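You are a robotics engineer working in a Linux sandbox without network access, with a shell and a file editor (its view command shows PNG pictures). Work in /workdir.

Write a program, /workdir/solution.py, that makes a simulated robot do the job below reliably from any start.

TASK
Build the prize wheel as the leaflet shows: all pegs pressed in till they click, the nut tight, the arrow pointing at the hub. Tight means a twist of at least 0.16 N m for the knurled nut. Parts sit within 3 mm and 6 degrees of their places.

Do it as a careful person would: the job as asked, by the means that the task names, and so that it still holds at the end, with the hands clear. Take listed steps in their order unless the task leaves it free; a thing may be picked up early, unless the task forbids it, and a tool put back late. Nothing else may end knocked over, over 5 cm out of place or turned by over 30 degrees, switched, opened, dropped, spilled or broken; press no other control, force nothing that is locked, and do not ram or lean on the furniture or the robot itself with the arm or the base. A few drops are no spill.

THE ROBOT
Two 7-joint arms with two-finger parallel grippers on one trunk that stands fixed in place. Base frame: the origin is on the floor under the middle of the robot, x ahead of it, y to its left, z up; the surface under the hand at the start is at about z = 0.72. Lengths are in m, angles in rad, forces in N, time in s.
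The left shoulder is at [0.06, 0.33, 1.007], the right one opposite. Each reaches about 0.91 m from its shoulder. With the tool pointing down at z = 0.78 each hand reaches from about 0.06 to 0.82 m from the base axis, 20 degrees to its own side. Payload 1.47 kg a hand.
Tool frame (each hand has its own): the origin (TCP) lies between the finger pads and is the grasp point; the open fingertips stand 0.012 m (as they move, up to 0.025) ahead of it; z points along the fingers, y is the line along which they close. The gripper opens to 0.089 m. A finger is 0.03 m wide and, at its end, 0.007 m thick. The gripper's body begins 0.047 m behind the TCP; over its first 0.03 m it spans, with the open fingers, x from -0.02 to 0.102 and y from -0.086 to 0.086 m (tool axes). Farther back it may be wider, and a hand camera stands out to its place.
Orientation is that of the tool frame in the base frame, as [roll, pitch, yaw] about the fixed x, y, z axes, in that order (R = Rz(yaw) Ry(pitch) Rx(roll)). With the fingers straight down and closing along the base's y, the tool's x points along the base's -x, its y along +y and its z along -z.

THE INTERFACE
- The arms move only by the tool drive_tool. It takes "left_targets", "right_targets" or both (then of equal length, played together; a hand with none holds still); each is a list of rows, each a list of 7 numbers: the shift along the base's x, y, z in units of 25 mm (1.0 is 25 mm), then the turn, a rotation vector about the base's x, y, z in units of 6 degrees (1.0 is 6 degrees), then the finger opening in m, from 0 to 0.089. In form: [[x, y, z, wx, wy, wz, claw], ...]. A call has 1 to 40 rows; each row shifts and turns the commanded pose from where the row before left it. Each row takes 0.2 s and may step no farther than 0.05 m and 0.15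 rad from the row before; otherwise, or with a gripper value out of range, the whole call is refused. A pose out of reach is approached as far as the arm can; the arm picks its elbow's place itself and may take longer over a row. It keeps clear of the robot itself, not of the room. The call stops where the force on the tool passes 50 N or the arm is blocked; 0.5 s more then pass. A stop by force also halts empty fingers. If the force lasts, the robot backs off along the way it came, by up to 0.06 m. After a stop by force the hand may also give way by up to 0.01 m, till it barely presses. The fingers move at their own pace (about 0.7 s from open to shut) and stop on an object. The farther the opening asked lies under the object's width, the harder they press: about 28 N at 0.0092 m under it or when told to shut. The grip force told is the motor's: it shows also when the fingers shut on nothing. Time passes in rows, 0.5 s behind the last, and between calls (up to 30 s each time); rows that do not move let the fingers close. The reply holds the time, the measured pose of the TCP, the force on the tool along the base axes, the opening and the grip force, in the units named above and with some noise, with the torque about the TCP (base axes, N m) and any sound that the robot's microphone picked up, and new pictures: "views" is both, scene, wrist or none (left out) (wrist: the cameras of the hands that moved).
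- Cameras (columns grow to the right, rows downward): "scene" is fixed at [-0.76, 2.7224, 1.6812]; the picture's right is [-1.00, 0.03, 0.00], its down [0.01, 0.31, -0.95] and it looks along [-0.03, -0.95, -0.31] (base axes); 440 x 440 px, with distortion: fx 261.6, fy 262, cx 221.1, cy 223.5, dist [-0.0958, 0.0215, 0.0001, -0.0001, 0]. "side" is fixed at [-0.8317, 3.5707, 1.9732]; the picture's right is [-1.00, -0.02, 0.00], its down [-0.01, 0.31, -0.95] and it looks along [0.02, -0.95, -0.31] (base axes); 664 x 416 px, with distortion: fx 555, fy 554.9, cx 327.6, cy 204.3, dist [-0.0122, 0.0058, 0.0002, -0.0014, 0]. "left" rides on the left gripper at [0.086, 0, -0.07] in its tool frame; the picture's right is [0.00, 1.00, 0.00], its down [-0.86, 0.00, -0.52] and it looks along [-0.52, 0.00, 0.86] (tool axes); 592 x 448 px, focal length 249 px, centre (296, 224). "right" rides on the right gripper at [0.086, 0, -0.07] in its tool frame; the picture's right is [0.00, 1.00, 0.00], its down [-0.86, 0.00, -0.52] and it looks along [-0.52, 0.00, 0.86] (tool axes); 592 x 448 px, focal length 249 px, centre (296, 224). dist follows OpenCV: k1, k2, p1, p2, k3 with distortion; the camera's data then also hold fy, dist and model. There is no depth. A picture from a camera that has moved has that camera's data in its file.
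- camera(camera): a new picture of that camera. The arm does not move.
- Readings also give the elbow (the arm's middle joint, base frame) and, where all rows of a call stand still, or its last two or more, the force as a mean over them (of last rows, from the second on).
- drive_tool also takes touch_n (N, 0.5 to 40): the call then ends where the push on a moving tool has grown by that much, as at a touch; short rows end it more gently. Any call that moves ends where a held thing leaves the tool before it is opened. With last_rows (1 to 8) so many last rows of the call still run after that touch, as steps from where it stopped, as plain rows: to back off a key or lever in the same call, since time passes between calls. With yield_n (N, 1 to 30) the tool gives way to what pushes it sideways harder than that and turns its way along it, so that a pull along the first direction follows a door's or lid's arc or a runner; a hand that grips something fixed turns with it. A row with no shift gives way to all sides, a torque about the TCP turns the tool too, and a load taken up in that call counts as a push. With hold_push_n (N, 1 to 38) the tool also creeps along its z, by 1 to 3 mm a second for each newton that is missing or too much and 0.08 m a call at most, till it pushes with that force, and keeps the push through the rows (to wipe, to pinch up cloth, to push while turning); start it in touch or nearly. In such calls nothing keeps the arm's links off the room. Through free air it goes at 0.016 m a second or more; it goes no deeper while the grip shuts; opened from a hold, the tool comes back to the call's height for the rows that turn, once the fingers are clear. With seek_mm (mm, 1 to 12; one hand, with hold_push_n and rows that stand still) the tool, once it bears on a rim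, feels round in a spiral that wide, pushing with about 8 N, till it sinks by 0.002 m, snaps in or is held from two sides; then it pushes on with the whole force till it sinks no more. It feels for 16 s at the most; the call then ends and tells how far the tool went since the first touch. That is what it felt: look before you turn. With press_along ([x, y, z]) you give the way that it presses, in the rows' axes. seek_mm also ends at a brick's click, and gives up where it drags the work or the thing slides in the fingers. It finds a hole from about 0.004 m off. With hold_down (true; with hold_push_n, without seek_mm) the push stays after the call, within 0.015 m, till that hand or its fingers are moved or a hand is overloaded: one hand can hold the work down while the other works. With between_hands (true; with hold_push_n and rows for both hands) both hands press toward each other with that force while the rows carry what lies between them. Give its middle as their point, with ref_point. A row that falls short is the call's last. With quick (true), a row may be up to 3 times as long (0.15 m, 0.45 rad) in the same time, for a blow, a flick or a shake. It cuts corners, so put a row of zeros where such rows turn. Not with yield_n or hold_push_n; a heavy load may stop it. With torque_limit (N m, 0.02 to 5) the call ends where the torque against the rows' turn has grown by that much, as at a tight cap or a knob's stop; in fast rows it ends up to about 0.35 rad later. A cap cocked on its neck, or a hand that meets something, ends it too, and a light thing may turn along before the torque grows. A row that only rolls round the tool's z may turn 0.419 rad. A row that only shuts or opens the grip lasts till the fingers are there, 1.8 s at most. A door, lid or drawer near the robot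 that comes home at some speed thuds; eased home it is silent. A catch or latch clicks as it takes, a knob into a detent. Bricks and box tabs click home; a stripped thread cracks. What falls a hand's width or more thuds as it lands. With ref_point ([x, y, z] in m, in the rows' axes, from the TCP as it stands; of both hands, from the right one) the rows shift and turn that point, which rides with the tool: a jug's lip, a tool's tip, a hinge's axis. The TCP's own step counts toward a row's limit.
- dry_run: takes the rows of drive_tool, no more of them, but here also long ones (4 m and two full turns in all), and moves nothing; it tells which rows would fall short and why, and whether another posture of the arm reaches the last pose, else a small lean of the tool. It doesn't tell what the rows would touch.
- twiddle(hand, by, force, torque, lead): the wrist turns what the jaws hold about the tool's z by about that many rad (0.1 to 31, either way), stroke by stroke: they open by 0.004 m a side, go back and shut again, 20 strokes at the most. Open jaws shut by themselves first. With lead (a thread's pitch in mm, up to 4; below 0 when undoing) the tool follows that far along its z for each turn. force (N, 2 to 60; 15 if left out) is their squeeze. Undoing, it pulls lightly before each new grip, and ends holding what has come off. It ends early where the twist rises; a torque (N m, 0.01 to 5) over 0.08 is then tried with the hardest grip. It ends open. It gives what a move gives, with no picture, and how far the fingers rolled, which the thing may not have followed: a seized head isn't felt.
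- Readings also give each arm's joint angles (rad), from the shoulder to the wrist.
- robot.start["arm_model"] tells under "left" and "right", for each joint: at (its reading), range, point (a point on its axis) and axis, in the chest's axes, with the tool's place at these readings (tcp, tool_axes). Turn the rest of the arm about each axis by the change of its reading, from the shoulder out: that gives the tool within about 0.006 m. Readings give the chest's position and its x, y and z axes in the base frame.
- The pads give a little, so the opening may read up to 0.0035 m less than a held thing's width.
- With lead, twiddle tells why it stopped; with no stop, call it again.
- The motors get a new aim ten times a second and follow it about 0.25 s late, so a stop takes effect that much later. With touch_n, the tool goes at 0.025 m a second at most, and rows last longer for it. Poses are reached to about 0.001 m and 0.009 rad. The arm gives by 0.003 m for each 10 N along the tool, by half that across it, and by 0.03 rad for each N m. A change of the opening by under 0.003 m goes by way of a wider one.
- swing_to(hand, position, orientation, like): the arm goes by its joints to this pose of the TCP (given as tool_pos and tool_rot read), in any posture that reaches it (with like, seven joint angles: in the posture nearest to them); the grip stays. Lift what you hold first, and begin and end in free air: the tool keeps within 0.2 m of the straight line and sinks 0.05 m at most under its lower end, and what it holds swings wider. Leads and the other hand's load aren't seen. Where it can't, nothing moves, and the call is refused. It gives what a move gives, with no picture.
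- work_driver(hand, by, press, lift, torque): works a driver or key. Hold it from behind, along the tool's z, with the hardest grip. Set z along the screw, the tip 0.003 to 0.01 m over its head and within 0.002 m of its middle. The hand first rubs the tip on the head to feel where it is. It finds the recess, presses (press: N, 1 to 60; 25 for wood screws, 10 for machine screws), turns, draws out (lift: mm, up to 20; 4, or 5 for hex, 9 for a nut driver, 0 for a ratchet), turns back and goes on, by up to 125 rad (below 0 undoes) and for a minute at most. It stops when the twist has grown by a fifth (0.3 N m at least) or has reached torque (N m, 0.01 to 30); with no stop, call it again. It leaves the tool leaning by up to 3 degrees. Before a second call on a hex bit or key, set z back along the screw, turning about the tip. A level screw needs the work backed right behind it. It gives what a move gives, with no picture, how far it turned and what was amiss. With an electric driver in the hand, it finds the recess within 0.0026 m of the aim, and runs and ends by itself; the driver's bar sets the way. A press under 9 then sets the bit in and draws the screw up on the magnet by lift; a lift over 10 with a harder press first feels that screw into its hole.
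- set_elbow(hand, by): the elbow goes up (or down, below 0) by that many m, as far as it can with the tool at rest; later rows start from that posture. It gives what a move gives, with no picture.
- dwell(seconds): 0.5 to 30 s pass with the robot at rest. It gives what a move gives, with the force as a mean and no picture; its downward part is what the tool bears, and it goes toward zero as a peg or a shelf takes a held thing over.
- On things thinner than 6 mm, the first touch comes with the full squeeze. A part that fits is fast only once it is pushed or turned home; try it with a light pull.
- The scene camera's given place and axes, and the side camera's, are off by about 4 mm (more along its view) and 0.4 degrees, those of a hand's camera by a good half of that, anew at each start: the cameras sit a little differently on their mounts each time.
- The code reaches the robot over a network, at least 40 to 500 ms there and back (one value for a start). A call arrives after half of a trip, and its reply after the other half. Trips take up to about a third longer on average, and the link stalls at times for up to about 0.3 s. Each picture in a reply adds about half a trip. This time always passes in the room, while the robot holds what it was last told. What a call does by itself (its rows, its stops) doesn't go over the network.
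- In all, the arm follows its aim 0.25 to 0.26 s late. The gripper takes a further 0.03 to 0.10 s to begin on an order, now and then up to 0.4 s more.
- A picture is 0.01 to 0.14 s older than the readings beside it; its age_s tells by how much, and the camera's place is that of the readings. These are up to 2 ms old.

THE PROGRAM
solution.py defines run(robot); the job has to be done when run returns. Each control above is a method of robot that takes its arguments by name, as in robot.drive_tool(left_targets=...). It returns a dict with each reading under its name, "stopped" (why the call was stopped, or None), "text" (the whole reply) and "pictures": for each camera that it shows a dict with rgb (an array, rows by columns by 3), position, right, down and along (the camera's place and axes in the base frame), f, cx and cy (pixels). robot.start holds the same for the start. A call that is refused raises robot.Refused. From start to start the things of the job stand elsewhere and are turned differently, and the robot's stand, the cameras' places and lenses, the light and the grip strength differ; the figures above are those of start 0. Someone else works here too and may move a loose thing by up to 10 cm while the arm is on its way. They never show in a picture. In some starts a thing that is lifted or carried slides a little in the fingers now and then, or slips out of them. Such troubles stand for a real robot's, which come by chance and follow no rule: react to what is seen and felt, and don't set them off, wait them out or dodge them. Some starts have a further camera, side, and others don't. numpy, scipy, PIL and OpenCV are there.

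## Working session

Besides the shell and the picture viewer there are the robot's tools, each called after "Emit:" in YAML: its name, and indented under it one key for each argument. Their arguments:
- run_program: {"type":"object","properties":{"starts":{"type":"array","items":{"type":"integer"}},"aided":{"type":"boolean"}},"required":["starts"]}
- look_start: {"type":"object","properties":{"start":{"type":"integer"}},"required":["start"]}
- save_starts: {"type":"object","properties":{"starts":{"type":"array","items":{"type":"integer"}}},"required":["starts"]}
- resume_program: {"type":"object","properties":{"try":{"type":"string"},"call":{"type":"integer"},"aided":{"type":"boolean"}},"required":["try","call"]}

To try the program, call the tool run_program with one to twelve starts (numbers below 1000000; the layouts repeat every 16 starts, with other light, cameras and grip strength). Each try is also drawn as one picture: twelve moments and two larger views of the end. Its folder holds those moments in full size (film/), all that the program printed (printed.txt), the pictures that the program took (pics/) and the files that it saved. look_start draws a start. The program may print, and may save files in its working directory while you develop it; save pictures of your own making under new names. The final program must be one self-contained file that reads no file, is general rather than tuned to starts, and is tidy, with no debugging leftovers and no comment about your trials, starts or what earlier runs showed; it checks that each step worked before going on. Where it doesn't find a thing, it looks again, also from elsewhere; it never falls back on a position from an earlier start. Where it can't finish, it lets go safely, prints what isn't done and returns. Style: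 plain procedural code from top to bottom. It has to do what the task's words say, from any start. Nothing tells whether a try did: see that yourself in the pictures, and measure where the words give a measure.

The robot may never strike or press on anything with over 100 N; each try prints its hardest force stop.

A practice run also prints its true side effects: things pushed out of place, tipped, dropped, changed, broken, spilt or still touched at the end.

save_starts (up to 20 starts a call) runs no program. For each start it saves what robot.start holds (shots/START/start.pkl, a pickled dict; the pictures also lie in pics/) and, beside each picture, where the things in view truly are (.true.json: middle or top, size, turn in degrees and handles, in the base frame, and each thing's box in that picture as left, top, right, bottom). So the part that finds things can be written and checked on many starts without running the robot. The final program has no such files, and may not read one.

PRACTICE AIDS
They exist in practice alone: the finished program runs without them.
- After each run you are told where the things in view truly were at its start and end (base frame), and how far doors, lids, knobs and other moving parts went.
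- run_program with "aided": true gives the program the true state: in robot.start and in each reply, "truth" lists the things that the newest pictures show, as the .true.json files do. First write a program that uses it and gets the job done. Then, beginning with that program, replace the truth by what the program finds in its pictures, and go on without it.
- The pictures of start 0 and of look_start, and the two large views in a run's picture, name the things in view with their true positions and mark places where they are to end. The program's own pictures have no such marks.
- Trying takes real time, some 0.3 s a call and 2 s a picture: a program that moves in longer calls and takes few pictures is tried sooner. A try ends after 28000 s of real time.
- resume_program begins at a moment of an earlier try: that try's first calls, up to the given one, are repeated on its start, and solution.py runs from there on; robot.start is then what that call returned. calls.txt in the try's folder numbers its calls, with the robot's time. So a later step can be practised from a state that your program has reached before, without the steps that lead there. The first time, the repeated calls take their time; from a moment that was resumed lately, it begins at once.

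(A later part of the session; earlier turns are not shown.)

```bash
cd /workdir && wc -l src/*.py && cat src/a_geometry.py src/b_fit.py
```

```text
  186 src/a_geometry.py
  167 src/b_fit.py
  342 src/c_find.py
  312 src/d_plan.py
  179 src/e_move.py
  676 src/f_job.py
 1862 total
"""Builds the prize wheel: bush, wheel, nut, eight pegs, post, arrow.

The hand cameras find every part by fitting its shape to the pictures. A small planner picks the hand and the grasp, and
sets a part down in between where it has to be stood up or passed on. Lengths are in m, those of shapes in mm.
"""
from functools import cache

import cv2
import numpy as np
from numpy.linalg import inv as inverse
from scipy.optimize import linear_sum_assignment
from scipy.spatial import ConvexHull
from scipy.spatial.transform import Rotation

HANDS = ("right", "left")
SIDE = {"right": -1, "left": 1}
UP = np.array([0.0, 0.0, 1.0])
FINGERS_DOWN = np.diag([1.0, -1.0, -1.0])
LENS = np.array([0.086, 0.0, -0.07])
WIDE_OPEN = 0.089

job = {}


# ---------------------------------------------------------------- frames and shapes

def turn(vector):
    return Rotation.from_rotvec(vector).as_matrix()


def about(axis, degrees):
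    return turn(np.eye(3)["xyz".index(axis)] * np.radians(degrees))


def rotvec(rotation):
    return Rotation.from_matrix(rotation).as_rotvec()


def frame(position=(0, 0, 0), rotation=np.eye(3)):
    pose = np.eye(4)
    pose[:3, :3], pose[:3, 3] = rotation, position
    return pose


def carry(pose, points):
    return np.asarray(points) @ pose[:3, :3].T + pose[:3, 3]


def shifted(pose, shift):
    return frame(pose[:3, 3] + shift, pose[:3, :3])


def length(vectors):
    return np.linalg.norm(vectors, axis=-1)


def wrap(angle):
    return (angle + np.pi) % (2 * np.pi) - np.pi


def tilt(pose):
    return np.degrees(np.arccos(np.clip(pose[2, 2], -1, 1)))


def ring(radius, z, x=0, y=0, count=24):
    angle = np.arange(count) * 2 * np.pi / count
    return np.c_[x + radius * np.cos(angle), y + radius * np.sin(angle), np.full(count, z)]


def rect(x0, x1, y0, y1, z):
    return np.array([[x0, y0, z], [x1, y0, z], [x1, y1, z], [x0, y1, z]], float)


def solid(*loops):
    """The convex body round these points: its corners, planes and edges."""
    corners = np.vstack(loops) / 1000
    hull = ConvexHull(corners)
    planes, edges = hull.equations, []
    for i, triangle in enumerate(hull.simplices):
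        for k, j in enumerate(hull.neighbors[i]):
            if j > i and planes[i, :3] @ planes[j, :3] < 0.99999:
                a, b = np.delete(triangle, k)
                edges.append((corners[a], corners[b], planes[i, :3], planes[j, :3]))
    middle = (corners.min(0) + corners.max(0)) / 2
    return dict(corners=corners, planes=np.unique(planes.round(7), axis=0), edges=edges, middle=middle,
                radius=length(corners - middle).max())


def lathe(profile, x=0, y=0, count=24):
    return solid(*[ring(radius, z, x, y, count) for radius, z in profile])


def box(x0, x1, y0, y1, z0, z1):
    return solid(rect(x0, x1, y0, y1, z0), rect(x0, x1, y0, y1, z1))


def mouth(loop, facing=1):
    """The edges of a hole's mouth in a face that looks up or down."""
    return [(a / 1000, b / 1000, UP * facing, UP * facing) for a, b in zip(loop, np.roll(loop, -1, 0))]


def shape(solids, mouths=(), spacing=1.5):
    """Convex bodies with points along all edges that a camera may see."""
    rows = []
    for edges in [body["edges"] for body in solids] + list(mouths):
        for a, b, one, other in edges:
            span = length(b - a) * 1000
            count = max(1, round(span / (spacing if span < 100 else 12)))
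            sharp = not 0.75 <= one @ other <= 0.99999
            rows += [[*(a + (b - a) * (i + 0.5) / count), *((b - a) / count), *one, *other, sharp] for i in range(count)]
    rows = np.array(rows)
    corners = np.vstack([body["corners"] for body in solids])
    middle = (corners.min(0) + corners.max(0)) / 2
    return dict(solids=solids, points=rows[:, :3], runs=rows[:, 3:6], one=rows[:, 6:9], other=rows[:, 9:12],
                sharp=rows[:, 12] > 0, corners=corners, middle=middle, radius=length(corners - middle).max())


def washer(radius, height, bore):
    return shape([lathe([(radius, -height / 2), (radius, height / 2)], count=32)],
                 [mouth(ring(bore, height / 2)), mouth(ring(bore, -height / 2), -1)])


def fingertip(gap):
    """How far the fingertips stand ahead of the TCP at this opening."""
    return np.sqrt(0.055 ** 2 - (gap / 2 - 0.009) ** 2) - 0.03004


def finger_solids(gap):
    """Both fingers with their links, in the tool frame."""
    half, tip, solids = gap * 500, fingertip(gap) * 1000, []
    for side in (1, -1):
        def section(x, near, far, z):
            return rect(-x, x, side * near, side * far, z)
        solids.append(solid(section(15, half, half + 7, tip), section(16, half, half + 17, tip - 40)))
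        solids.append(solid(section(16, half, half + 17, tip - 40), section(17, half + 4, half + 38, tip - 56),
                            section(17, 10, half + 40, tip - 68), section(17, 10, 48, -98)))
    return solids


HOLDERS = [(x, y) for x in (-135, -80, -25, 30) for y in (-155, -210)]
POST_HOLDER = (-120, -280)
AXLE_X, SOCKET_X, PEG_CIRCLE = -45, 77, 76
PLATE_EDGE = ((3, 0), (1.5, 0.4), (0.4, 1.5), (0, 3), (0, 17), (0.4, 18.5), (1.5, 19.6), (3, 20))
HOLES = ring(PEG_CIRCLE, 10, count=8)

SHAPES = {
    "board": shape([box(-170, 170, -380, 380, -12, 0), box(-135, -105, -295, -265, 0, 12)]
                   + [lathe([(10, 0), (10, 8)], x, y) for x, y in HOLDERS],
                   [mouth(rect(-130, -110, -290, -270, 12))] + [mouth(ring(4.35, 8, x, y)) for x, y in HOLDERS]),
    "base": shape([solid(*[rect(-145 + d, 100 - d, -100 + d, 100 - d, z) for d, z in PLATE_EDGE]),
                   lathe([(5, 20), (5, 66)], AXLE_X), lathe([(4, 66), (4, 78), (3, 79)], AXLE_X),
                   box(SOCKET_X - 16, SOCKET_X + 16, -16, 16, 20, 34)],
                  [mouth(rect(SOCKET_X - 9.5, SOCKET_X + 9.5, -9.5, 9.5, 34))]),
    "bush": washer(13.7, 12, 5.6),
    "nut": washer(14.7, 14, 4.3),
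    "wheel": shape([lathe([(90, 0), (90, 10)], count=72), lathe([(18, 10), (18, 32)], count=32)],
                   [mouth(ring(5.1, 32))] + [mouth(ring(3.65, 10, x, y, 16)) for x, y, _ in HOLES]
                   + [mouth(np.array([inner, outer]))[:1] for inner, outer in zip(ring(22, 10, count=8), ring(66, 10, count=8))],
                   spacing=2),
    "peg": shape([lathe([(2.7, 0), (3.4, 1), (3.4, 9)], count=16),
                  lathe([(6.2, 9), (6.2, 31), (5.4, 34.2), (3.6, 36.2), (1.1, 37.2)], count=16)]),
    "post": shape([box(-9, 9, -9, 9, 0, 62), box(-4.5, 4.5, -4.5, 4.5, 62, 74)]),
    "arrow": shape([box(-11, 11, -11, 11, 0, 14), box(11, 38, -4.8, 4.8, 0, 5),
                    solid([(x, y, z) for x, y in ((38, -13), (38, 13), (64, 0)) for z in (0, 5)])],
                   [mouth(rect(-4.75, 4.75, -4.75, 4.75, 14)), mouth(rect(-4.75, 4.75, -4.75, 4.75, 0), -1)]),
}
SHAPES["base"].update(middle=np.array([AXLE_X / 1000, 0, 0.04]), radius=0.185)


def thing(kind, pose):
    return dict(kind=kind, shape=SHAPES[kind], pose=pose.copy(), fitted=False)


def middle_of(item):
    return carry(item["pose"], item["shape"]["middle"])


def top_of(item):
    return carry(item["pose"], item["shape"]["corners"])[:, 2].max()


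def excerpt(item, point, radius):
    """The item with only those of its edges that lie near this point, seen from above."""
    near = length((carry(item["pose"], item["shape"]["points"]) - point)[:, :2]) < radius
    edges = {key: item["shape"][key][near] for key in ("points", "runs", "one", "other", "sharp")}
    return dict(item, shape=dict(item["shape"], **edges))


# ---------------------------------------------------------------- fitting shapes to pictures

FIXED = 1e-6
ON_ITS_FACE = (0.01, 0.01, FIXED, FIXED, FIXED, 0.3)
ANY_WAY = (0.01, 0.01, 0.01, 0.3, 0.3, 0.3)
MOUNT_PLAY = np.array([0.003] * 3 + [0.006] * 3)


def nudged(pose, step, pivot):
    """The pose shifted by step[:3] and turned about the pivot by step[3:]."""
    spin = turn(step[3:])
    return frame(pivot + step[:3] + spin @ (pose[:3, 3] - pivot), spin @ pose[:3, :3])


def camera_of(view):
    error = job["mount"][view["hand"]]
    return view["pose"] @ frame(error[:3], turn(error[3:]))


def project(view, camera, points):
    local = (points - camera[:3, 3]) @ camera[:3, :3]
    return local[..., :2] / local[..., 2:].clip(1e-3) * view["f"] + view["centre"], local


def sample(image, pixels):
    """The image's values at these pixels, zero outside it."""
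    flat = np.asarray(pixels, np.float32).reshape(-1, 2)
    table = np.zeros((len(flat) // 4096 + 1, min(len(flat) + 1, 4096), 2), np.float32)
    table.reshape(-1, 2)[:len(flat)] = flat
    values = cv2.remap(image, table, None, cv2.INTER_LINEAR).reshape(-1, *image.shape[2:])
    return values[:len(flat)].reshape(np.shape(pixels)[:-1] + image.shape[2:])


def make_view(picture, hand, tool, gap):
    """A picture with its camera, and the part of it that the gripper leaves free."""
    left, _, right = np.linalg.svd(np.c_[picture["right"], picture["down"], picture["along"]])
    view = dict(hand=hand, tool=tool, gap=gap, pose=frame(picture["position"], left @ right), f=picture["f"],
                centre=np.array([picture["cx"], picture["cy"]]) - 0.5,
                image=cv2.GaussianBlur(np.asarray(picture["rgb"], np.float32), (0, 0), 0.6))
    blocked = np.ones(view["image"].shape[:2], np.uint8)
    blocked[4:-45, 4:-4] = 0
    view["inside"] = 1 - blocked.astype(np.float32)
    for body in finger_solids(gap):
        pixels = project(view, camera_of(view), carry(tool, body["corners"]))[0]
        cv2.fillConvexPoly(blocked, cv2.convexHull(pixels.round().astype(np.int32)), 1)
    view["free"] = 1 - cv2.dilate(blocked, np.ones((9, 9), np.uint8)).astype(np.float32)
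    return view


def hidden(points, eye, solids):
    """Which points these bodies hide from the eye, all in the bodies' frame."""
    covered, rays = np.zeros(len(points), bool), eye - points
    spans = length(rays)
    for body in solids:
        offsets = body["middle"] - points
        near = (offsets ** 2).sum(1) - ((offsets * rays).sum(1) / spans) ** 2 < body["radius"] ** 2
        if near.any():
            normals = body["planes"][:, :3]
            start, rate = points[near] @ normals.T + body["planes"][:, 3] + 0.0002, rays[near] @ normals.T
            cross = -start / np.where(np.abs(rate) < 1e-12, 1e-12, rate)
            covered[near] |= np.where(rate < 0, cross, 0).max(1).clip(0) < np.where(rate >= 0, cross, 1).min(1)
    return covered


def in_sight(item, points, view, camera, scene):
    """Which of the item's points neither the gripper nor another thing hides."""
    pixels, local = project(view, camera, points)
    seen = sample(view["free"], pixels) > 0.99
    if item is job.get("held"):
        between = np.abs(carry(inverse(view["tool"]), points)[:, 1]) < view["gap"] / 2 - 0.0008
        seen |= between & (sample(view["inside"], pixels) > 0.99)
    seen &= local[:, 2] > 0.02
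    middle, eye = middle_of(item), camera[:3, 3]
    ray = (eye - middle) / length(eye - middle)
    for other in scene:
        offset = middle_of(other) - middle
        span = other["shape"]["radius"] + item["shape"]["radius"]
        if other is not item and seen.any() and offset @ offset - max(offset @ ray, 0) ** 2 < span ** 2:
            back = inverse(other["pose"])
            seen[seen] = ~hidden(carry(back, points[seen]), carry(back, eye), other["shape"]["solids"])
    return seen


def outline(item, view, camera, scene):
    """The item's edges as this view should show them: points, pixels, outward normals and lengths in pixels."""
    model, pose = item["shape"], item["pose"]
    eye = carry(inverse(pose), camera[:3, 3])
    rays = eye - model["points"]
    one, other = (rays * model["one"]).sum(1) > 0, (rays * model["other"]).sum(1) > 0
    index = np.flatnonzero((one != other) | (one & model["sharp"]))
    index = index[~hidden(model["points"][index], eye, model["solids"])]
    index = index[in_sight(item, carry(pose, model["points"][index]), view, camera, scene)]
    points = carry(pose, model["points"][index])
    pixels, local = project(view, camera, points)
    along = project(view, camera, points + model["runs"][index] @ pose[:3, :3].T)[0] - pixels
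    spans = length(along) + 1e-9
    normals = along[:, ::-1] * (1, -1) / spans[:, None]
    outward = project(view, camera, points + 0.0005 * (model["one"] + model["other"])[index] @ pose[:3, :3].T)[0] - pixels
    normals *= np.where((outward * normals).sum(1) < 0, -1, 1)[:, None]
    return dict(points=points, pixels=pixels, local=local, normals=normals, weights=np.minimum(spans, 3) / 3,
                rim=(one != other)[index])


def nearest_edges(view, line, reach):
    """How far along each normal the picture has its edge, and how clear that edge is, from 0 to 1."""
    steps = np.arange(-reach - 1.5, reach + 1.6, 0.5)
    profile = sample(view["image"], line["pixels"][:, None] + steps[:, None] * line["normals"][:, None])
    contrast, steps = length(profile[:, 4:] - profile[:, :-4]), steps[2:-2]
    peak = (contrast[:, 1:-1] >= contrast[:, :-2]) & (contrast[:, 1:-1] >= contrast[:, 2:])
    best = (np.sqrt(contrast[:, 1:-1]) * peak * np.exp(-0.5 * (steps[1:-1] / (0.7 * reach)) ** 2)).argmax(1)
    row = np.arange(len(best))
    a, b, c = contrast[row, best], contrast[row, best + 1], contrast[row, best + 2]
    between = (0.25 * (a - c) / np.minimum(a - 2 * b + c, -1e-6)).clip(-0.5, 0.5)
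    return steps[best + 1] + between, peak[row, best] * b ** 2 / (b ** 2 + 144)


def fit(items, slacks, views, reaches, scene, calibrate=(), axes=np.eye(3)):
    """Moves the items, within their slack along these axes, and the named hands' cameras onto the pictures' edges."""
    size = 6 * (len(items) + len(calibrate))
    prior, both = np.zeros((size, size)), np.kron(np.eye(2), axes)
    for k, slack in enumerate(slacks):
        prior[6 * k:6 * k + 6, 6 * k:6 * k + 6] = both @ np.diag(np.array(slack) ** -2) @ both.T
    for k in range(len(items), size // 6):
        prior[6 * k:6 * k + 6, 6 * k:6 * k + 6] = np.diag(MOUNT_PLAY ** -2)
    total = np.concatenate([np.zeros(6 * len(items))] + [job["mount"][hand] for hand in calibrate])
    for reach in reaches:
        slopes, misses, weights = [np.zeros((0, size))], [[]], [[]]
        for view in views:
            camera = camera_of(view)
            for k, item in enumerate(items):
                line = outline(item, view, camera, scene)
                if not len(line["points"]):
                    continue
                miss, clear = nearest_edges(view, line, reach)
                local, normals = line["local"], line["normals"]
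                pull = np.c_[normals, -(normals * local[:, :2]).sum(1) / local[:, 2]] * view["f"] / local[:, 2:]
                world, slope = pull @ camera[:3, :3].T, np.zeros((len(miss), size))
                slope[:, 6 * k:6 * k + 6] = np.c_[world, np.cross(line["points"] - middle_of(item), world)]
                if view["hand"] in calibrate:
                    at = 6 * (len(items) + calibrate.index(view["hand"]))
                    slope[:, at:at + 6] = -np.c_[pull, np.cross(local, pull)]
                slopes.append(slope)
                misses.append(miss)
                weights.append(line["weights"] * clear)
        slopes, misses, weights, step = np.vstack(slopes), np.concatenate(misses), np.concatenate(weights), np.zeros(size)
        for _ in range(4):
            weighted = slopes.T * (weights / (1 + ((misses - slopes @ step) / (0.2 * reach)) ** 2))
            step = np.linalg.solve(weighted @ slopes + prior, weighted @ misses - prior @ total)
        total += step
        for k, item in enumerate(items):
            item["pose"] = nudged(item["pose"], step[6 * k:6 * k + 6], middle_of(item))
        for k, hand in enumerate(calibrate, len(items)):
            job["mount"][hand] = total[6 * k:6 * k + 6].copy()


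def edge_match(item, views, scene):
    """The share of the item's expected edges that the pictures show, and how much edge is in sight."""
    found = expected = 0.0
    for view in views:
        line = outline(item, view, camera_of(view), scene)
        if len(line["points"]):
            miss, clear = nearest_edges(view, line, 2)
            found += (line["weights"] * clear * np.exp(-0.5 * (miss / 0.7) ** 2)).sum()
            expected += line["weights"].sum()
    return found / max(expected, 1e-9), expected
```

```bash
cd /workdir && cat src/f_job.py | sed -n 1,420p
```

```text
# ---------------------------------------------------------------- looking over the table

ROUGHLY_KNOWN = (0.02, 0.02, FIXED, FIXED, FIXED, 0.1)
CLOSELY_KNOWN = (0.002, 0.002, FIXED, FIXED, FIXED, 0.02)
ZONES = [("right", -0.03, -0.2), ("left", -0.03, 0.2), (None, -0.08, 0), ("right", -0.05, -0.42), ("left", -0.05, 0.42),
         ("right", 0.06, -0.25), ("left", 0.06, 0.25), ("right", -0.14, -0.15), ("left", -0.14, 0.15)]


def locate_board():
    """Finds the base and the board under it roughly, in the first pictures or else from further places."""
    views = [make_view(job["reply"]["pictures"][hand], hand, tool_pose(hand), WIDE_OPEN) for hand in HANDS
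             if hand in job["reply"].get("pictures", {})]
    pose = find_base(views) if views else None
    for hand in HANDS:
        step_to(hand, at_height(tool_pose(hand), 1.0), 0.04)
        swing(hand, at_height(parking_place(hand), 1.0))
    for hand, x, y in [(hand, x, y) for x in (0.5, 0.6) for y in (0.1, 0.3) for hand in HANDS]:
        if pose is None:
            swing(hand, frame((x, y * SIDE[hand], 1.08), about("z", -120 * SIDE[hand]) @ FINGERS_DOWN))
            views.append(look(hand))
            swing(hand, at_height(parking_place(hand), 1.0))
            pose = find_base(views)
    if pose is None:
        raise Setback("the base isn't to be seen")
    job.update(board=thing("board", pose), base=thing("base", pose), lost_at=pose[:3, 3])


def view_zone(hand, x, y):
    """Four pictures from all round of this spot of the board."""
    centre = carry(job["board"]["pose"], (x, y, 0))
    hand = hand or min(HANDS, key=lambda name: length(centre - SHOULDERS[name]) - 0.1 * (name == job["hand"]))
    facing, heights, poses = np.degrees(bearing(hand, frame(centre))), obstacle_maps(None)[3], []
    for angle, pitch, out, up in ((130, -5, 0.17, 0.27), (45, 20, 0.08, 0.3), (-45, 20, 0.08, 0.3), (-130, -5, 0.17, 0.27)):
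        heading = about("z", facing + angle)
        rotation = heading @ FINGERS_DOWN @ about("y", pitch)
        pose = frame(centre + heading @ (out, 0, up) - rotation @ LENS, rotation)
        choices = np.array([shifted(pose, about("z", facing) @ (back, 0, 0)) for back in (0, 0.04, -0.04, -0.08, -0.12)])
        usable = (strain(hand, choices) < NO_WAY) & (clearance(choices, np.vstack(gripper_points(0.08)), heights) > 0.02)
        poses += list(choices[usable][:1])
    if lean_and_heading(hand, tool_pose(hand), True)[1] < np.radians(facing):
        poses.reverse()
    views, job["gap"][hand] = [], WIDE_OPEN
    for pose in poses:
        travel(hand, pose, 0.015)
        views.append(look(hand))
    return views


def missing():
    return [kind for kind, count in PART_COUNT.items() if len(parts_of(kind)) < count]


def stands(item):
    return tilt(item["pose"]) < 0.1


def find_in_seat(kind, views):
    """A part of this kind that the views show in an empty seat or on its way into it, in a list."""
    outcomes = []
    for hole in empty_holes() if kind == "peg" else [None]:
        seat = seat_of(kind, hole)
        near = views_on(seat[:3, 3], views)
        for rise in np.arange(-NUT_TRAVEL * (kind == "nut"), FITS[kind][0] - 0.002, 0.004):
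            item = thing(kind, shifted(seat, UP * rise))
            if colour_match(item, near, everything())[0] > 0.5 and not overlaps(item, everything()):
                fit([item], [(0.0005, 0.0005, 0.003, FIXED, FIXED, 0.05)], near, (5, 4, 3, 2), everything())
                outcomes.append((likeness(item, near, everything()), item))
    note("in seat", kind, [round(score, 2) for score, _ in outcomes])
    return [item for score, item in sorted(outcomes, key=lambda outcome: outcome[0])[-1:] if score > 0.5]


def take_stock(views):
    """Follows the base, forgets the loose parts that these views show to be gone, and finds the parts that are missing."""
    if not follow_base(views):
        pose = find_base(views)
        if pose is not None:
            place_base(pose)
            follow_base(views, ROUGHLY_KNOWN, (16, 12, 8, 5, 3, 2))
    for item in [item for item in job["parts"] if not item["fitted"]]:
        near = views_on(middle_of(item), views)
        if near and colour_match(item, near, everything())[1] > 1.2:
            fit([item], [ON_ITS_FACE if stands(item) else ANY_WAY], near, (4, 3, 2), everything())
            level_roll(item)
            if likeness(item, near, everything()) < 0.5:
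                lose(item)
    for kind in missing():
        if kind == next_step() != "wheel":
            job["parts"] += find_in_seat(kind, views)
        if kind in missing():
            job["parts"] += find_parts(kind, PART_COUNT[kind] - len(parts_of(kind)), views, everything())


def survey(views, zones):
    """Looks at one zone after the other until no part is missing."""
    for zone in zones:
        if views and not missing():
            break
        views = views + view_zone(*zone)
        take_stock(views)
    job["just_surveyed"] = True
    note("stock", missing(), [(item["kind"], middle_of(item).round(4).tolist(), round(tilt(item["pose"])))
                              for item in job["parts"] if not item["fitted"]])


def first_survey():
    """Finds the board, the base and the parts, and with them how each hand's camera really sits."""
    views, large = view_zone(*ZONES[0]) + view_zone(*ZONES[1]), [job["board"], job["base"]]
    fit(large, [ROUGHLY_KNOWN] * 2, views, (16, 12, 12, 8), large)
    fit(large, [ROUGHLY_KNOWN] * 2, views, (6, 4, 3, 2, 2), large, HANDS)
    take_stock(views)
    standing = [item for item in job["parts"] if stands(item)]
    fit(large + standing, [CLOSELY_KNOWN] * 2 + [(0.002, 0.002, 0.001, FIXED, FIXED, 0.1)] * len(standing), views,
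        (3, 2, 2, 2), everything(), HANDS)
    ground = ground_map(large)
    for item in standing:
        settle(item, views_on(middle_of(item), views), everything(), ground)
    note("rig", [(item["pose"][:3, 3].round(4), round(edge_match(item, views, everything())[0], 2)) for item in large],
         {hand: (job["mount"][hand] * 1000).round(1) for hand in HANDS})
    survey(views, ZONES[2:])


def survey_again():
    """Looks round where something was last seen or lost, then farther off if need be."""
    x, y, _ = carry(inverse(job["board"]["pose"]), job["lost_at"])
    here = (None, np.clip(x, -0.12, 0.04), np.clip(y, -0.35, 0.35))
    survey([], [here] + sorted(ZONES, key=lambda zone: np.hypot(zone[1] - x, zone[2] - y)))


def place_base(pose):
    """Moves the base in the model, and with it all that is fitted."""
    change = pose @ inverse(job["base"]["pose"])
    for item in [job["base"]] + fitted(*PART_COUNT):
        item["pose"] = change @ item["pose"]


def follow_wheel(wheel, views, slack, reaches):
    """Reads anew where the fitted wheel is and how far it has spun, and takes its pegs and the base along."""
    seen, others = dict(wheel), [item for item in everything() if item["kind"] not in ("wheel", "peg")]
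    turn_wheel_to_pattern(seen, views, 60)
    fit([seen], [(*slack[:5], 0.1)], views, reaches, others)
    score, amount = edge_match(seen, views, others)
    note("wheel", round(score, 2), round(amount), seen["pose"][:3, 3].round(4), np.degrees(rotvec(seen["pose"][:3, :3])[2]).round(1))
    if score > 0.3 and amount > 170:
        place_base(shifted(job["base"]["pose"], seen["pose"][:3, 3] - wheel["pose"][:3, 3]))
        for item in fitted("peg") + [wheel]:
            item["pose"] = seen["pose"] @ inverse(wheel["pose"]) @ item["pose"]
    return score > 0.3 or amount < 170


def follow_base(views, slack=CLOSELY_KNOWN, reaches=(8, 5, 3, 2, 2)):
    """The base stands loose: reads anew where it is, and tells whether it is still about where it was."""
    for wheel in fitted("wheel"):
        if not follow_wheel(wheel, views, slack, reaches):
            return False
        slack = (FIXED,) * 5 + (slack[5],)
    base, others = dict(job["base"]), [job["board"]] + job["parts"]
    fit([base], [slack], views, reaches, others)
    score, amount = edge_match(base, views, others)
    note("base", round(score, 2), round(amount), base["pose"][:3, 3].round(4), np.degrees(rotvec(base["pose"][:3, :3])[2]).round(1))
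    if score > 0.3 and amount > 30:
        wheel_poses = [item["pose"] for item in fitted("wheel", "peg")]
        place_base(base["pose"])
        for item, pose in zip(fitted("wheel", "peg"), wheel_poses):
            item["pose"] = pose
    return score > 0.3 or amount < 40 or bool(fitted("wheel"))


# ---------------------------------------------------------------- picking and placing

# By kind: how far the part goes in from its first touch, how hard it is pushed home, and how far short it may be let go.
FITS = {"bush": (0.059, 0, 0.041), "wheel": (0.047, 0, 0.029), "nut": (0.0054, 3, 0.0025), "peg": (0.009, 22, 0.001),
        "post": (0.014, 10, 0.002), "arrow": (0.012, 10, 0.002)}
HOLDER_FIT = (0.008, 3, 0.005)
STIFFNESS = 2000.0
LEAFLET_HOLES = [(0, 1, 2, 3), (4, 5, 6, 7)]
NUT_PITCH, NUT_TRAVEL, NUT_TORQUE = 0.00125, 0.0076, 0.25


def empty_holes():
    return [hole for hole in range(8) if hole not in [peg["hole"] for peg in fitted("peg")]]


def peg_seat(hole):
    return parts_of("wheel")[0]["pose"] @ frame((HOLES[hole] - (0, 0, 9)) / 1000)


def seat_of(kind, hole=None):
    """Where the part belongs. The nut's is where it rests on the first turn of the thread."""
    if kind == "peg":
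        return peg_seat(hole)
    if kind == "arrow":
        post = parts_of("post")[0]["pose"]
        toward = min(ROUND[::6], key=lambda quarter: (post @ quarter)[:3, 0] @ job["base"]["pose"][:3, 0])
        return post @ frame((0, 0, 0.062)) @ toward
    x, z, heading = {"bush": (AXLE_X, 26, 0), "wheel": (AXLE_X, 32, -90), "nut": (AXLE_X, 80.6, 0), "post": (SOCKET_X, 20, 0)}[kind]
    return job["base"]["pose"] @ frame((x / 1000, 0, z / 1000), about("z", heading))


def check_scene(item, view):
    """From just above a part: makes sure that it and the others in sight are where they were, and refines its pose."""
    before, scene = middle_of(item), everything()
    slack = (0.003, 0.003, FIXED, FIXED, FIXED, 0.1) if stands(item) else (0.002, 0.002, 0.0002, 0.02, 0.02, 0.1)
    fit([item], [slack], [view], (6, 4, 3, 2), scene)
    score = likeness(item, [view], scene)
    note("hover", item["kind"], round(score, 2), ((middle_of(item) - before) * 1000).round(2))
    job["lost_at"], fresh, job["just_surveyed"] = before, job["just_surveyed"], False
    if score < (0.25 if fresh else 0.4):
        lose(item)
        raise Setback(f"the {item['kind']} isn't where it was")
    for other in job["parts"]:
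        if not fresh and not other["fitted"] and other is not item and length(middle_of(other) - before) < 0.2:
            colour, sight = colour_match(other, [view], scene)
            if sight > 0.7 and colour < 0.4 and edge_match(other, [view], scene)[0] < 0.2:
                note("gone", other["kind"], middle_of(other).round(3), round(colour, 2))
                lose(other)
                raise Setback(f"a {other['kind']} has been moved")


def pick(item, move):
    hand, width = move["hand"], move["width"]
    grasp = item["pose"] @ move["grasp"]
    rise = top_of(item) - grasp[2, 3] + fingertip(width) + 0.025
    job["gap"][hand] = width + 2 * job["room"]
    travel(hand, shifted(grasp, UP * rise), 0.004)
    before = item["pose"]
    check_scene(item, look(hand))
    if item["kind"] not in ("post", "arrow", "wheel") and stands(item):
        item["pose"] = frame(item["pose"][:3, 3], before[:3, :3])
    grasp = item["pose"] @ move["grasp"]
    step_to(hand, shifted(grasp, UP * (rise - 0.018)))
    if step_to(hand, shifted(grasp, UP * 0.001), 0.004, touch_n=4):
        raise Setback(f"the fingers met something beside the {item['kind']}")
    true_up(hand, grasp, 0.0015)
    set_gap(hand, width - 0.012)
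    grip = inverse(tool_pose(hand)) @ item["pose"]
    centre = carry(grip, carry(move["grasp"], UP * (fingertip(width) - 0.005)))
    job.update(held=item, grip=shifted(grip, (0, -centre[1], 0)), width=width)
    note("gripped", item["kind"], reading(hand, "finger_gap"), reading(hand, "finger_force"), (centre * 1000).round(1))
    check_hold(hand)
    if reading(hand, "finger_gap") > width + 0.004:
        let_go(hand, item)
        lose(item)
        raise Setback(f"the {item['kind']} sits askew in the fingers")


def let_go(hand, item):
    """Opens the fingers a little and lifts them clear of the part."""
    job["held"] = None
    set_gap(hand, max(job["width"], reading(hand, "finger_gap")) + 2 * job["room"])
    now = tool_pose(hand)
    step_to(hand, at_height(now, top_of(item) + fingertip(job["width"]) + 0.03), 0.012)


def check_grip(view):
    """Reads from the picture how the part sits in the fingers now. Tells how far its end has shifted there."""
    item, tool = job["held"], view["tool"]
    before, best = item["pose"], None
    for slack, reaches in (((0.0004, 0.0004, 0.0003, 0.004, 0.01, 0.01), (4, 3, 2, 2)),
                           ((0.001, 0.0004, 0.004, 0.01, 0.15, 0.01), (16, 12, 8, 5, 3, 2, 2))):
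        item["pose"] = before
        fit([item], [slack], [view], reaches, everything(), axes=tool[:3, :3])
        score = edge_match(item, [view], everything())[0]
        change = difference(inverse(tool) @ before, inverse(tool) @ item["pose"])
        note("in hand", item["kind"], round(score, 2), (change[:3] * 1000).round(2), np.degrees(change[3:]).round(1))
        if best is None or score > best[0] + 0.15:
            best = (score, item["pose"])
    item["pose"] = best[1]
    job["grip"] = inverse(tool) @ item["pose"]
    return length(carry(item["pose"], item["shape"]["corners"]) - carry(before, item["shape"]["corners"])).max()


def sight_seat(kind, hole, view):
    """The part's seat as this close picture shows it, last by the edges right round it. Wheel and post lean in their play."""
    if not follow_base([view]):
        raise Setback("the base has been moved")
    if kind == "arrow":
        fit(fitted("post"), [(0.0004, 0.0004, FIXED, 0.02, 0.02, 0.03)], [view], (5, 4, 3, 2, 2), everything())
        return seat_of(kind)
    seat, owner = seat_of(kind, hole), fitted("wheel")[0] if kind == "peg" else job["base"]
    seen, others = dict(owner), [item for item in job["parts"] if item is not owner]
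    if kind == "peg":
        fit([seen], [(0.001, 0.001, FIXED, 0.015, 0.015, 0.02)], [view], (4, 3, 2, 2), others)
    seen = excerpt(seen, seat[:3, 3], 0.025 if kind == "post" else 0.008)
    fit([seen], [(0.0004, 0.0004, FIXED, FIXED, FIXED, FIXED)], [view], (3, 2, 2), others)
    opening = seat[:3, 3] + FITS[kind][0] * UP
    shift = carry(seen["pose"] @ inverse(owner["pose"]), opening) - opening
    note("seat", seat[:3, 3].round(4), (shift * 1000).round(2))
    return shifted(seat, shift)


def line_up(hand, goal, within):
    """Brings the held part's lower end this near to where the goal puts it, and gives the force at rest there.

    The arm ends every move a little off, each time differently, so it is set anew until it happens to stand well.
    """
    corners = carry(goal @ job["grip"], job["held"]["shape"]["corners"])
    end = carry(inverse(goal), corners[corners[:, 2] < corners[:, 2].min() + 0.002].mean(0))
    step_to(hand, shifted(goal, 0.003 * UP))
    for attempt in range(16):
        miss, change = carry(goal, end) - carry(tool_pose(hand), end), difference(tool_pose(hand), goal)
        note("miss", (miss * 1000).round(2), np.degrees(change[3:]).round(1))
        if length(miss[:2]) < within * (1 + attempt / 20) and abs(miss[2]) < 0.0009 and length(change[3:]) < 0.02:
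            break
        step = 0.5 * np.r_[miss, change[3:]] + (attempt > 1) * job["dice"].normal(0, (0, 0, 0, 0.004, 0.004, 0))
        drive(hand, [step - np.r_[0.0015 * UP * (attempt == 0), 0, 0, 0]])
    drive(hand, [np.zeros(6)] * 3)
    return reading(hand, "wrist_force")


def height_over(hand, goal):
    return tool_pose(hand)[2, 3] - goal[2, 3]


def side_step(attempt):
    """None at first, then a small step to a new side each time, in case the aim is a little off."""
    return turn(UP * 2.4 * attempt) @ (0.0006 * (attempt > 1), 0, 0)


def find_mouth(hand, goal, way_in, with_seek):
    """Sets the part into its seat's mouth in one short move, and tells whether it went in or bears on the rim."""
    drive(hand, [np.r_[-UP * (height_over(hand, goal) - way_in + 0.006), 0, 0, 0]])
    note("plunge depth", round((way_in - height_over(hand, goal)) * 1000, 1), (difference(tool_pose(hand), goal)[:2] * 1000).round(1))
    if with_seek and way_in - height_over(hand, goal) < 0.003:
        drive(hand, [np.zeros(6)] * 3, hold_push_n=6, seek_mm=2.5, press_along=[0, 0, -1])
        note("seek depth", round((way_in - height_over(hand, goal)) * 1000, 1), (difference(tool_pose(hand), goal)[:2] * 1000).round(1))
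    return way_in - height_over(hand, goal) > 0.003


def slide_down(hand, goal, slack, rest):
    """Slides the part down the axle. Where it catches on the axle's shoulder, it is pushed, or lifted and set on anew."""
    for attempt in range(7):
        lower(hand, height_over(hand, goal) + 0.002, 0.002, 3)
        caught = height_over(hand, goal)
        note("slide", round(caught * 1000, 1))
        if caught < 0.003:
            break
        press_home(hand, shifted(goal, UP * max(caught, 0.004)), 7, 0, rest)
        if height_over(hand, goal) > caught - 0.003:
            if caught < slack:
                break
            aside = difference(tool_pose(hand), goal)[:3] * (1, 1, 0) + side_step(attempt)
            drive(hand, [np.r_[0.007 * UP, 0, 0, 0], np.zeros(6), np.r_[aside, 0, 0, 0]])
    return height_over(hand, goal) < slack


def press_home(hand, goal, push, slack, rest):
    """Pushes the part down in small steps, giving way to the side. Tells whether it clicked or bears the push in its seat.

    Under load the arm strays away from its shoulder, so each loaded step leads a little toward it.
    """
    inward = unit((SHOULDERS[hand] - goal[:3, 3])[:2])
    for _ in range(25):
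        change, force = difference(tool_pose(hand), goal), reading(hand, "wrist_force") - rest
        note("press", round(-change[2] * 1000, 1), (change[:2] * 1000).round(1), np.degrees(change[3:]).round(1), force.round(1))
        if job["clicked"] or force[2] > push or change[2] > 0.005:
            return job["clicked"] or (force[2] > push and -change[2] < slack)
        aside = 0.00015 * np.sign(force[:2]) * (np.abs(force[:2]) - 0.7).clip(0, 5) + 0.0003 * inward * (force[2] > 2)
        drive(hand, [np.r_[aside + 0.15 * change[:2], -0.002, 0, 0, 0]])
    return False


def ease_off(hand, rest):
    """Takes the load off the arm, so that it doesn't spring when the fingers open."""
    for _ in range(4):
        force = reading(hand, "wrist_force") - rest
        if force[2] < 2.5 and length(force[:2]) < 2.5:
            break
        drive(hand, [np.r_[force[:2] * 0.0002, max(force[2] - 1, 0) / STIFFNESS * 0.8, 0, 0, 0]])


def bring_over(hand, goal, way_in, most_lean):
    """Carries the held part over the goal. Gives the symmetry that it is to be placed in."""
    turned = plan_placing(hand, goal, most_lean)
    if turned is None:
        raise Setback(f"the {job['held']['kind']} can't be placed as it is held")
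    travel(hand, shifted(turned @ inverse(job["grip"]), UP * (way_in + 0.014)), 0.003)
    return inverse(goal) @ turned


def insert(hand, find_seat, way_in, push, slack, most_lean):
    """Puts the held part into the seat that find_seat(view) gives. A peg that has gone in is never drawn out again."""
    item, seat = job["held"], find_seat(None)
    symmetry, is_peg = bring_over(hand, seat, way_in, most_lean), item["kind"] == "peg"
    for attempt in range(9):
        for _ in range(3):
            view = look(hand)
            shift, seat = check_grip(view), find_seat(view)
            if shift < 0.004:
                break
            symmetry = bring_over(hand, seat, way_in, most_lean and most_lean + 12)
        goal, job["clicked"] = shifted(seat, side_step(attempt)) @ symmetry @ inverse(job["grip"]), False
        rest = line_up(hand, shifted(goal, UP * (way_in + 0.001)), 0.00035 if push else 0.0008)
        inside = find_mouth(hand, goal, way_in, attempt % 2 and not is_peg)
        home = inside and (press_home(hand, goal, push, slack, rest) if push else slide_down(hand, goal, slack, rest))
        if inside:
            ease_off(hand, rest)
        if home or (inside and is_peg):
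            item["pose"] = seat @ symmetry
            return
        rise = way_in + 0.014 - height_over(hand, goal)
        if not inside:
            drive(hand, [np.r_[UP * (rise + 0.003), 0, 0, 0]])
        elif lower(hand, -rise, 0.004, 8):
            let_go(hand, item)
            lose(item)
            break
    raise Setback(f"the {item['kind']} won't go home")


def set_down(hand, goal):
    """Lowers the held part to the goal until it touches, and lets go."""
    symmetry = bring_over(hand, goal, 0, None)
    check_grip(look(hand))
    rest = line_up(hand, shifted(goal @ symmetry @ inverse(job["grip"]), UP * 0.003), 0.002)
    lower(hand, 0.007, 0.001, 2)
    ease_off(hand, rest)
    let_go(hand, job["held"])
```

```bash
cd /workdir && cat src/f_job.py | sed -n 420,900p
```

```text
def put_away(hand):
    """Sets the held part down as it is, on a free spot with room round it."""
    item = job["held"]
    step_to(hand, shifted(tool_pose(hand), 0.02 * UP), 0.01)
    maps, now = obstacle_maps(item), tool_pose(hand)
    over_foot = now[2, 3] - carry(item["pose"], item["shape"]["corners"])[:, 2].min()
    for room in (0.03, 0.018, 0.004):
        goals = np.array([frame(spot + UP * (over_foot + 0.012) + about("z", angle) @ (now[:3, 3] - middle_of(item)) * (1, 1, 0),
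                                about("z", angle) @ now[:3, :3])
                          for spot in free_spots(maps, item["shape"]["radius"] + room) for angle in range(0, 360, 30)])
        costs = strain(hand, goals) + crowding(goals, job["width"], maps) + turning(hand, goals) if len(goals) else [NO_WAY]
        if min(costs) < NO_WAY:
            travel(hand, goals[np.argmin(costs)])
            break
    lower(hand, 0.15, 0.002)
    let_go(hand, item)
    lose(item)


# ---------------------------------------------------------------- the job

def screw_nut(hand):
    """Runs the nut down in long, lightly gripped strokes, then tightens it to a measured twist."""
    nut, width, job["held"] = job["held"], job["width"], None
    tight, reach = shifted(seat_of("nut"), -NUT_TRAVEL * UP), fingertip(width) - 0.004
    place = carry(tool_pose(hand) @ job["grip"], np.zeros(3)) + reach * UP
    heading = np.radians(130) + bearing(hand, frame(place))
    for stroke in range(14):
        set_gap(hand, width + 0.009)
        poses = poses_between(hand, tool_pose(hand), frame(place, turn(UP * heading) @ FINGERS_DOWN), 0.01, 0.41)
        drive(hand, [difference(a, b) for a, b in zip(poses, poses[1:])], quick=True)
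        true_up(hand, poses[-1], 0.0012)
        set_gap(hand, width - 0.005)
        if reading(hand, "finger_gap") < width - 0.0035:
            let_go(hand, nut)
            lose(nut)
            raise Setback("the nut isn't on the axle")
        sink = np.clip(place[2] - reach - tight[2, 3], 0, NUT_PITCH * 11 * 0.41 / (2 * np.pi))
        place = place - sink * UP
        stopped = drive(hand, [np.r_[-UP * sink / 11, -UP * 0.41]] * 11, quick=True, torque_limit=0.1)
        note("stroke", stroke, stopped)
        if stopped:
            break
    for _ in range(4):
        reply = ask("twiddle", hand=hand, by=6, lead=NUT_PITCH * 1000, torque=NUT_TORQUE)
        note("twiddle", reply["stopped"])
        if reply["stopped"]:
            break
    let_go(hand, nut)
    nut["pose"] = tight
    if "rose to the torque" not in (reply["stopped"] or ""):
        lose(nut)
        raise Setback("the nut didn't come tight")


def wheel_error():
    return difference(fitted("wheel")[0]["pose"], seat_of("wheel"))[5]


def set_wheel():
    """Turns the wheel by its nearest peg to stand as the leaflet shows it."""
    peg, hub = min(fitted("peg"), key=lambda item: middle_of(item)[0]), fitted("wheel")[0]["pose"][:3, 3]
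    move, spin = plan_move(peg, peg["pose"]), np.clip(wheel_error(), -0.5, 0.5)
    if move is None:
        raise Setback("no way to turn the wheel")
    hand = move["hand"]
    pick(peg, move)
    start, job["held"] = tool_pose(hand), None
    poses = [nudged(start, np.r_[0, 0, 0, UP * angle], hub) for angle in np.linspace(0, spin, int(abs(spin) / 0.04) + 2)]
    drive(hand, [difference(a, b) for a, b in zip(poses, poses[1:])], touch_n=6)
    spin = difference(start, tool_pose(hand))[5]
    note("turned wheel", np.degrees(spin).round(1))
    for item in fitted("wheel", "peg"):
        item["pose"] = nudged(item["pose"], np.r_[0, 0, 0, UP * spin], hub)
    let_go(hand, peg)


def sits(item, views):
    """Whether these views show the part in its seat."""
    seen, others = dict(item), [other for other in everything() if other is not item]
    fit([seen], [(0.0005, 0.0005, 0.003, 0.02, 0.02, 0.1)], views, (8, 5, 3, 2), others)
    score, change = likeness(seen, views, others), difference(item["pose"], seen["pose"])
    note("fitted", item["kind"], round(score, 2), (change[:3] * 1000).round(1), np.degrees(change[3:]).round(1))
    angles = change[3:] if item["kind"] in ("post", "arrow") else change[3:5]
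    return score > 0.3 and length(change[:2]) < 0.003 and abs(change[2]) < 0.002 and length(angles) < np.radians(5.5)


def check_fitted(items, views):
    """Makes sure that these parts sit in their seats, by these views or else by new ones from all round."""
    if views:
        follow_base(views)
        items = [item for item in items if not sits(item, views)]
    if items:
        x, y, _ = carry(inverse(job["board"]["pose"]), np.mean([middle_of(item) for item in items], 0))
        views = view_zone(None, min(x, 0.0), y)
        follow_base(views)
        amiss = [item for item in items if not sits(item, views)]
        for item in amiss:
            lose(item)
        if amiss:
            raise Setback(f"the {amiss[0]['kind']} isn't in its seat")


def next_step():
    """The kind of part that the leaflet asks for next, or None when all are fitted."""
    for kind in ("bush", "wheel", "nut", "peg", "post", "arrow"):
        if len(fitted(kind)) < PART_COUNT[kind]:
            return kind
    return None


def height_in_seat(item, hole):
    """How far the part is from home if it stands in this seat already, else None."""
    change = difference(seat_of(item["kind"], hole), item["pose"])
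    angles = change[3:] if item["kind"] == "arrow" else np.radians([tilt(item["pose"])])
    inside = length(change[:2]) < 0.003 and change[2] < FITS[item["kind"]][0] - 0.002 and length(angles) < np.radians(8)
    return change[2] if inside else None


def choose(kind):
    """The loose part to take next, the hole if it is a peg, and its height if it stands in its seat already."""
    loose, holes = [item for item in parts_of(kind) if not item["fitted"]], empty_holes() if kind == "peg" else [None]
    if not loose:
        raise Setback(f"no {kind} is to be seen")
    for item, hole in [(item, hole) for item in loose for hole in holes]:
        if height_in_seat(item, hole) is not None:
            return item, hole, height_in_seat(item, hole)
    if kind != "peg":
        return loose[0], None, None
    return *pair_peg_and_hole(holes, next(group for group in LEAFLET_HOLES if set(group) & set(holes))), None


def push_peg(peg, seat):
    """Presses a peg that stands in its hole home with the shut fingertips."""
    tools = frame(seat[:3, 3] + UP * (SHAPES["peg"]["corners"][:, 2].max() + fingertip(0))) @ ROUND @ frame(rotation=FINGERS_DOWN)
    costs = crowding(tools, 0.0, obstacle_maps(peg)) + [strain(hand, tools) + turning(hand, tools) + (hand != job["hand"]) for hand in HANDS]
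    if costs.min() >= NO_WAY:
        raise Setback("no way to press the peg")
    side, index = np.unravel_index(costs.argmin(), costs.shape)
    hand, goal = HANDS[side], tools[index]
    job["gap"][hand] = 0.0
    travel(hand, shifted(goal, 0.02 * UP), 0.0015)
    drive(hand, [np.zeros(6)] * 3)
    rest, job["clicked"] = reading(hand, "wrist_force"), False
    lower(hand, 0.022, 0.002)
    press_home(hand, goal, FITS["peg"][1], 0, rest)
    ease_off(hand, rest)
    step_to(hand, shifted(goal, 0.02 * UP))
    set_gap(hand, 0.04)


def bring_to_seat(item, hole):
    """Takes the part to its seat and keeps hold of it there, or else sets it down where it is better to get at. Tells which."""
    kind = item["kind"]
    move = plan_move(item, seat_of(kind, hole)) or plan_pinch(item)
    if move is None:
        lose(item)
        raise Setback(f"no way to grasp the {kind}")
    hand = move["hand"]
    pick(item, move)
    if move["goal"] is None:
        put_away(hand)
        job["unsure"] = True
    elif move["depth"] is None:
        insert(hand, lambda view: sight_seat(kind, hole, view) if view else seat_of(kind, hole), *FITS[kind], MOST_LEAN[kind] + 2)
        return True
    elif move["depth"]:
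        insert(hand, lambda view: move["goal"], *HOLDER_FIT, None)
        let_go(hand, item)
    else:
        set_down(hand, move["goal"])
    item["pose"] = move.get("after", item["pose"])
    return False


def advance(kind):
    """One move of one part: into its seat, or to a resting place on the way there."""
    item, hole, height = choose(kind)
    job.update(room=FINGER_ROOMS[0], clicked=False)
    if height is None or (height > 0.002 and kind not in ("peg", "nut")):
        if not bring_to_seat(item, hole):
            return
    elif kind == "nut":
        move = plan_move(item, item["pose"])
        if move is None:
            raise Setback("no way to grasp the nut")
        pick(item, move)
    if kind == "nut":
        screw_nut(job["hand"])
    elif job["held"]:
        let_go(job["hand"], item)
    if kind == "peg":
        item["pose"] = seat_of(kind, hole)
        if not job["clicked"]:
            push_peg(item, item["pose"])
    item.update(fitted=True, hole=hole)
    if kind != "peg" or not job["clicked"]:
        check_fitted([item], [look(job["hand"])])
    job["troubles"][kind] = 0
    print(f"{kind} fitted")


def build():
    """Fits one part after the other and looks the finished wheel over. After a setback it takes stock anew."""
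    locate_board()
    first_survey()
    for _ in range(70):
        kind = next_step()
        if job["troubles"].get(kind, 0) > 7:
            return
        try:
            if job["unsure"]:
                if job["held"]:
                    put_away(job["hand"])
                survey_again()
                job["unsure"] = False
            if kind is None:
                check_fitted(fitted("nut", "peg", "post", "arrow"), [])
                if abs(wheel_error()) < np.radians(3.5):
                    return
                set_wheel()
                job["troubles"][kind] = job["troubles"].get(kind, 0) + 1
            else:
                advance(kind)
        except (Setback, job["robot"].Refused) as setback:
            print(f"Setback: {setback}")
            job["troubles"][kind], job["unsure"] = job["troubles"].get(kind, 0) + 1, True


def stand_clear():
    """Sets down what is held, where it is if there is no better place, and takes the hand away."""
    hand = job["hand"]
    try:
        if job["held"]:
            put_away(hand)
    except (Setback, job["robot"].Refused):
        if job["held"]:
            lower(hand, 0.15, 0.004)
            let_go(hand, job["held"])
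    if hand:
        park(hand)


def run(robot):
    job.clear()
    job.update(robot=robot, reply=robot.start, mount={hand: np.zeros(6) for hand in HANDS}, brown={}, parts=[], held=None,
               hand=None, gap={hand: WIDE_OPEN for hand in HANDS}, troubles={}, unsure=False, clicked=False,
               just_surveyed=False, room=FINGER_ROOMS[0], lost_at=None, dice=np.random.default_rng(0))
    for stage in (build, stand_clear):
        try:
            stage()
        except (Setback, robot.Refused) as setback:
            print(f"Setback: {setback}")
    left = [f"{count - len(fitted(kind))} {kind}" for kind, count in PART_COUNT.items() if len(fitted(kind)) < count]
    print("Not fitted: " + ", ".join(left) if left else "The prize wheel is built.")
```

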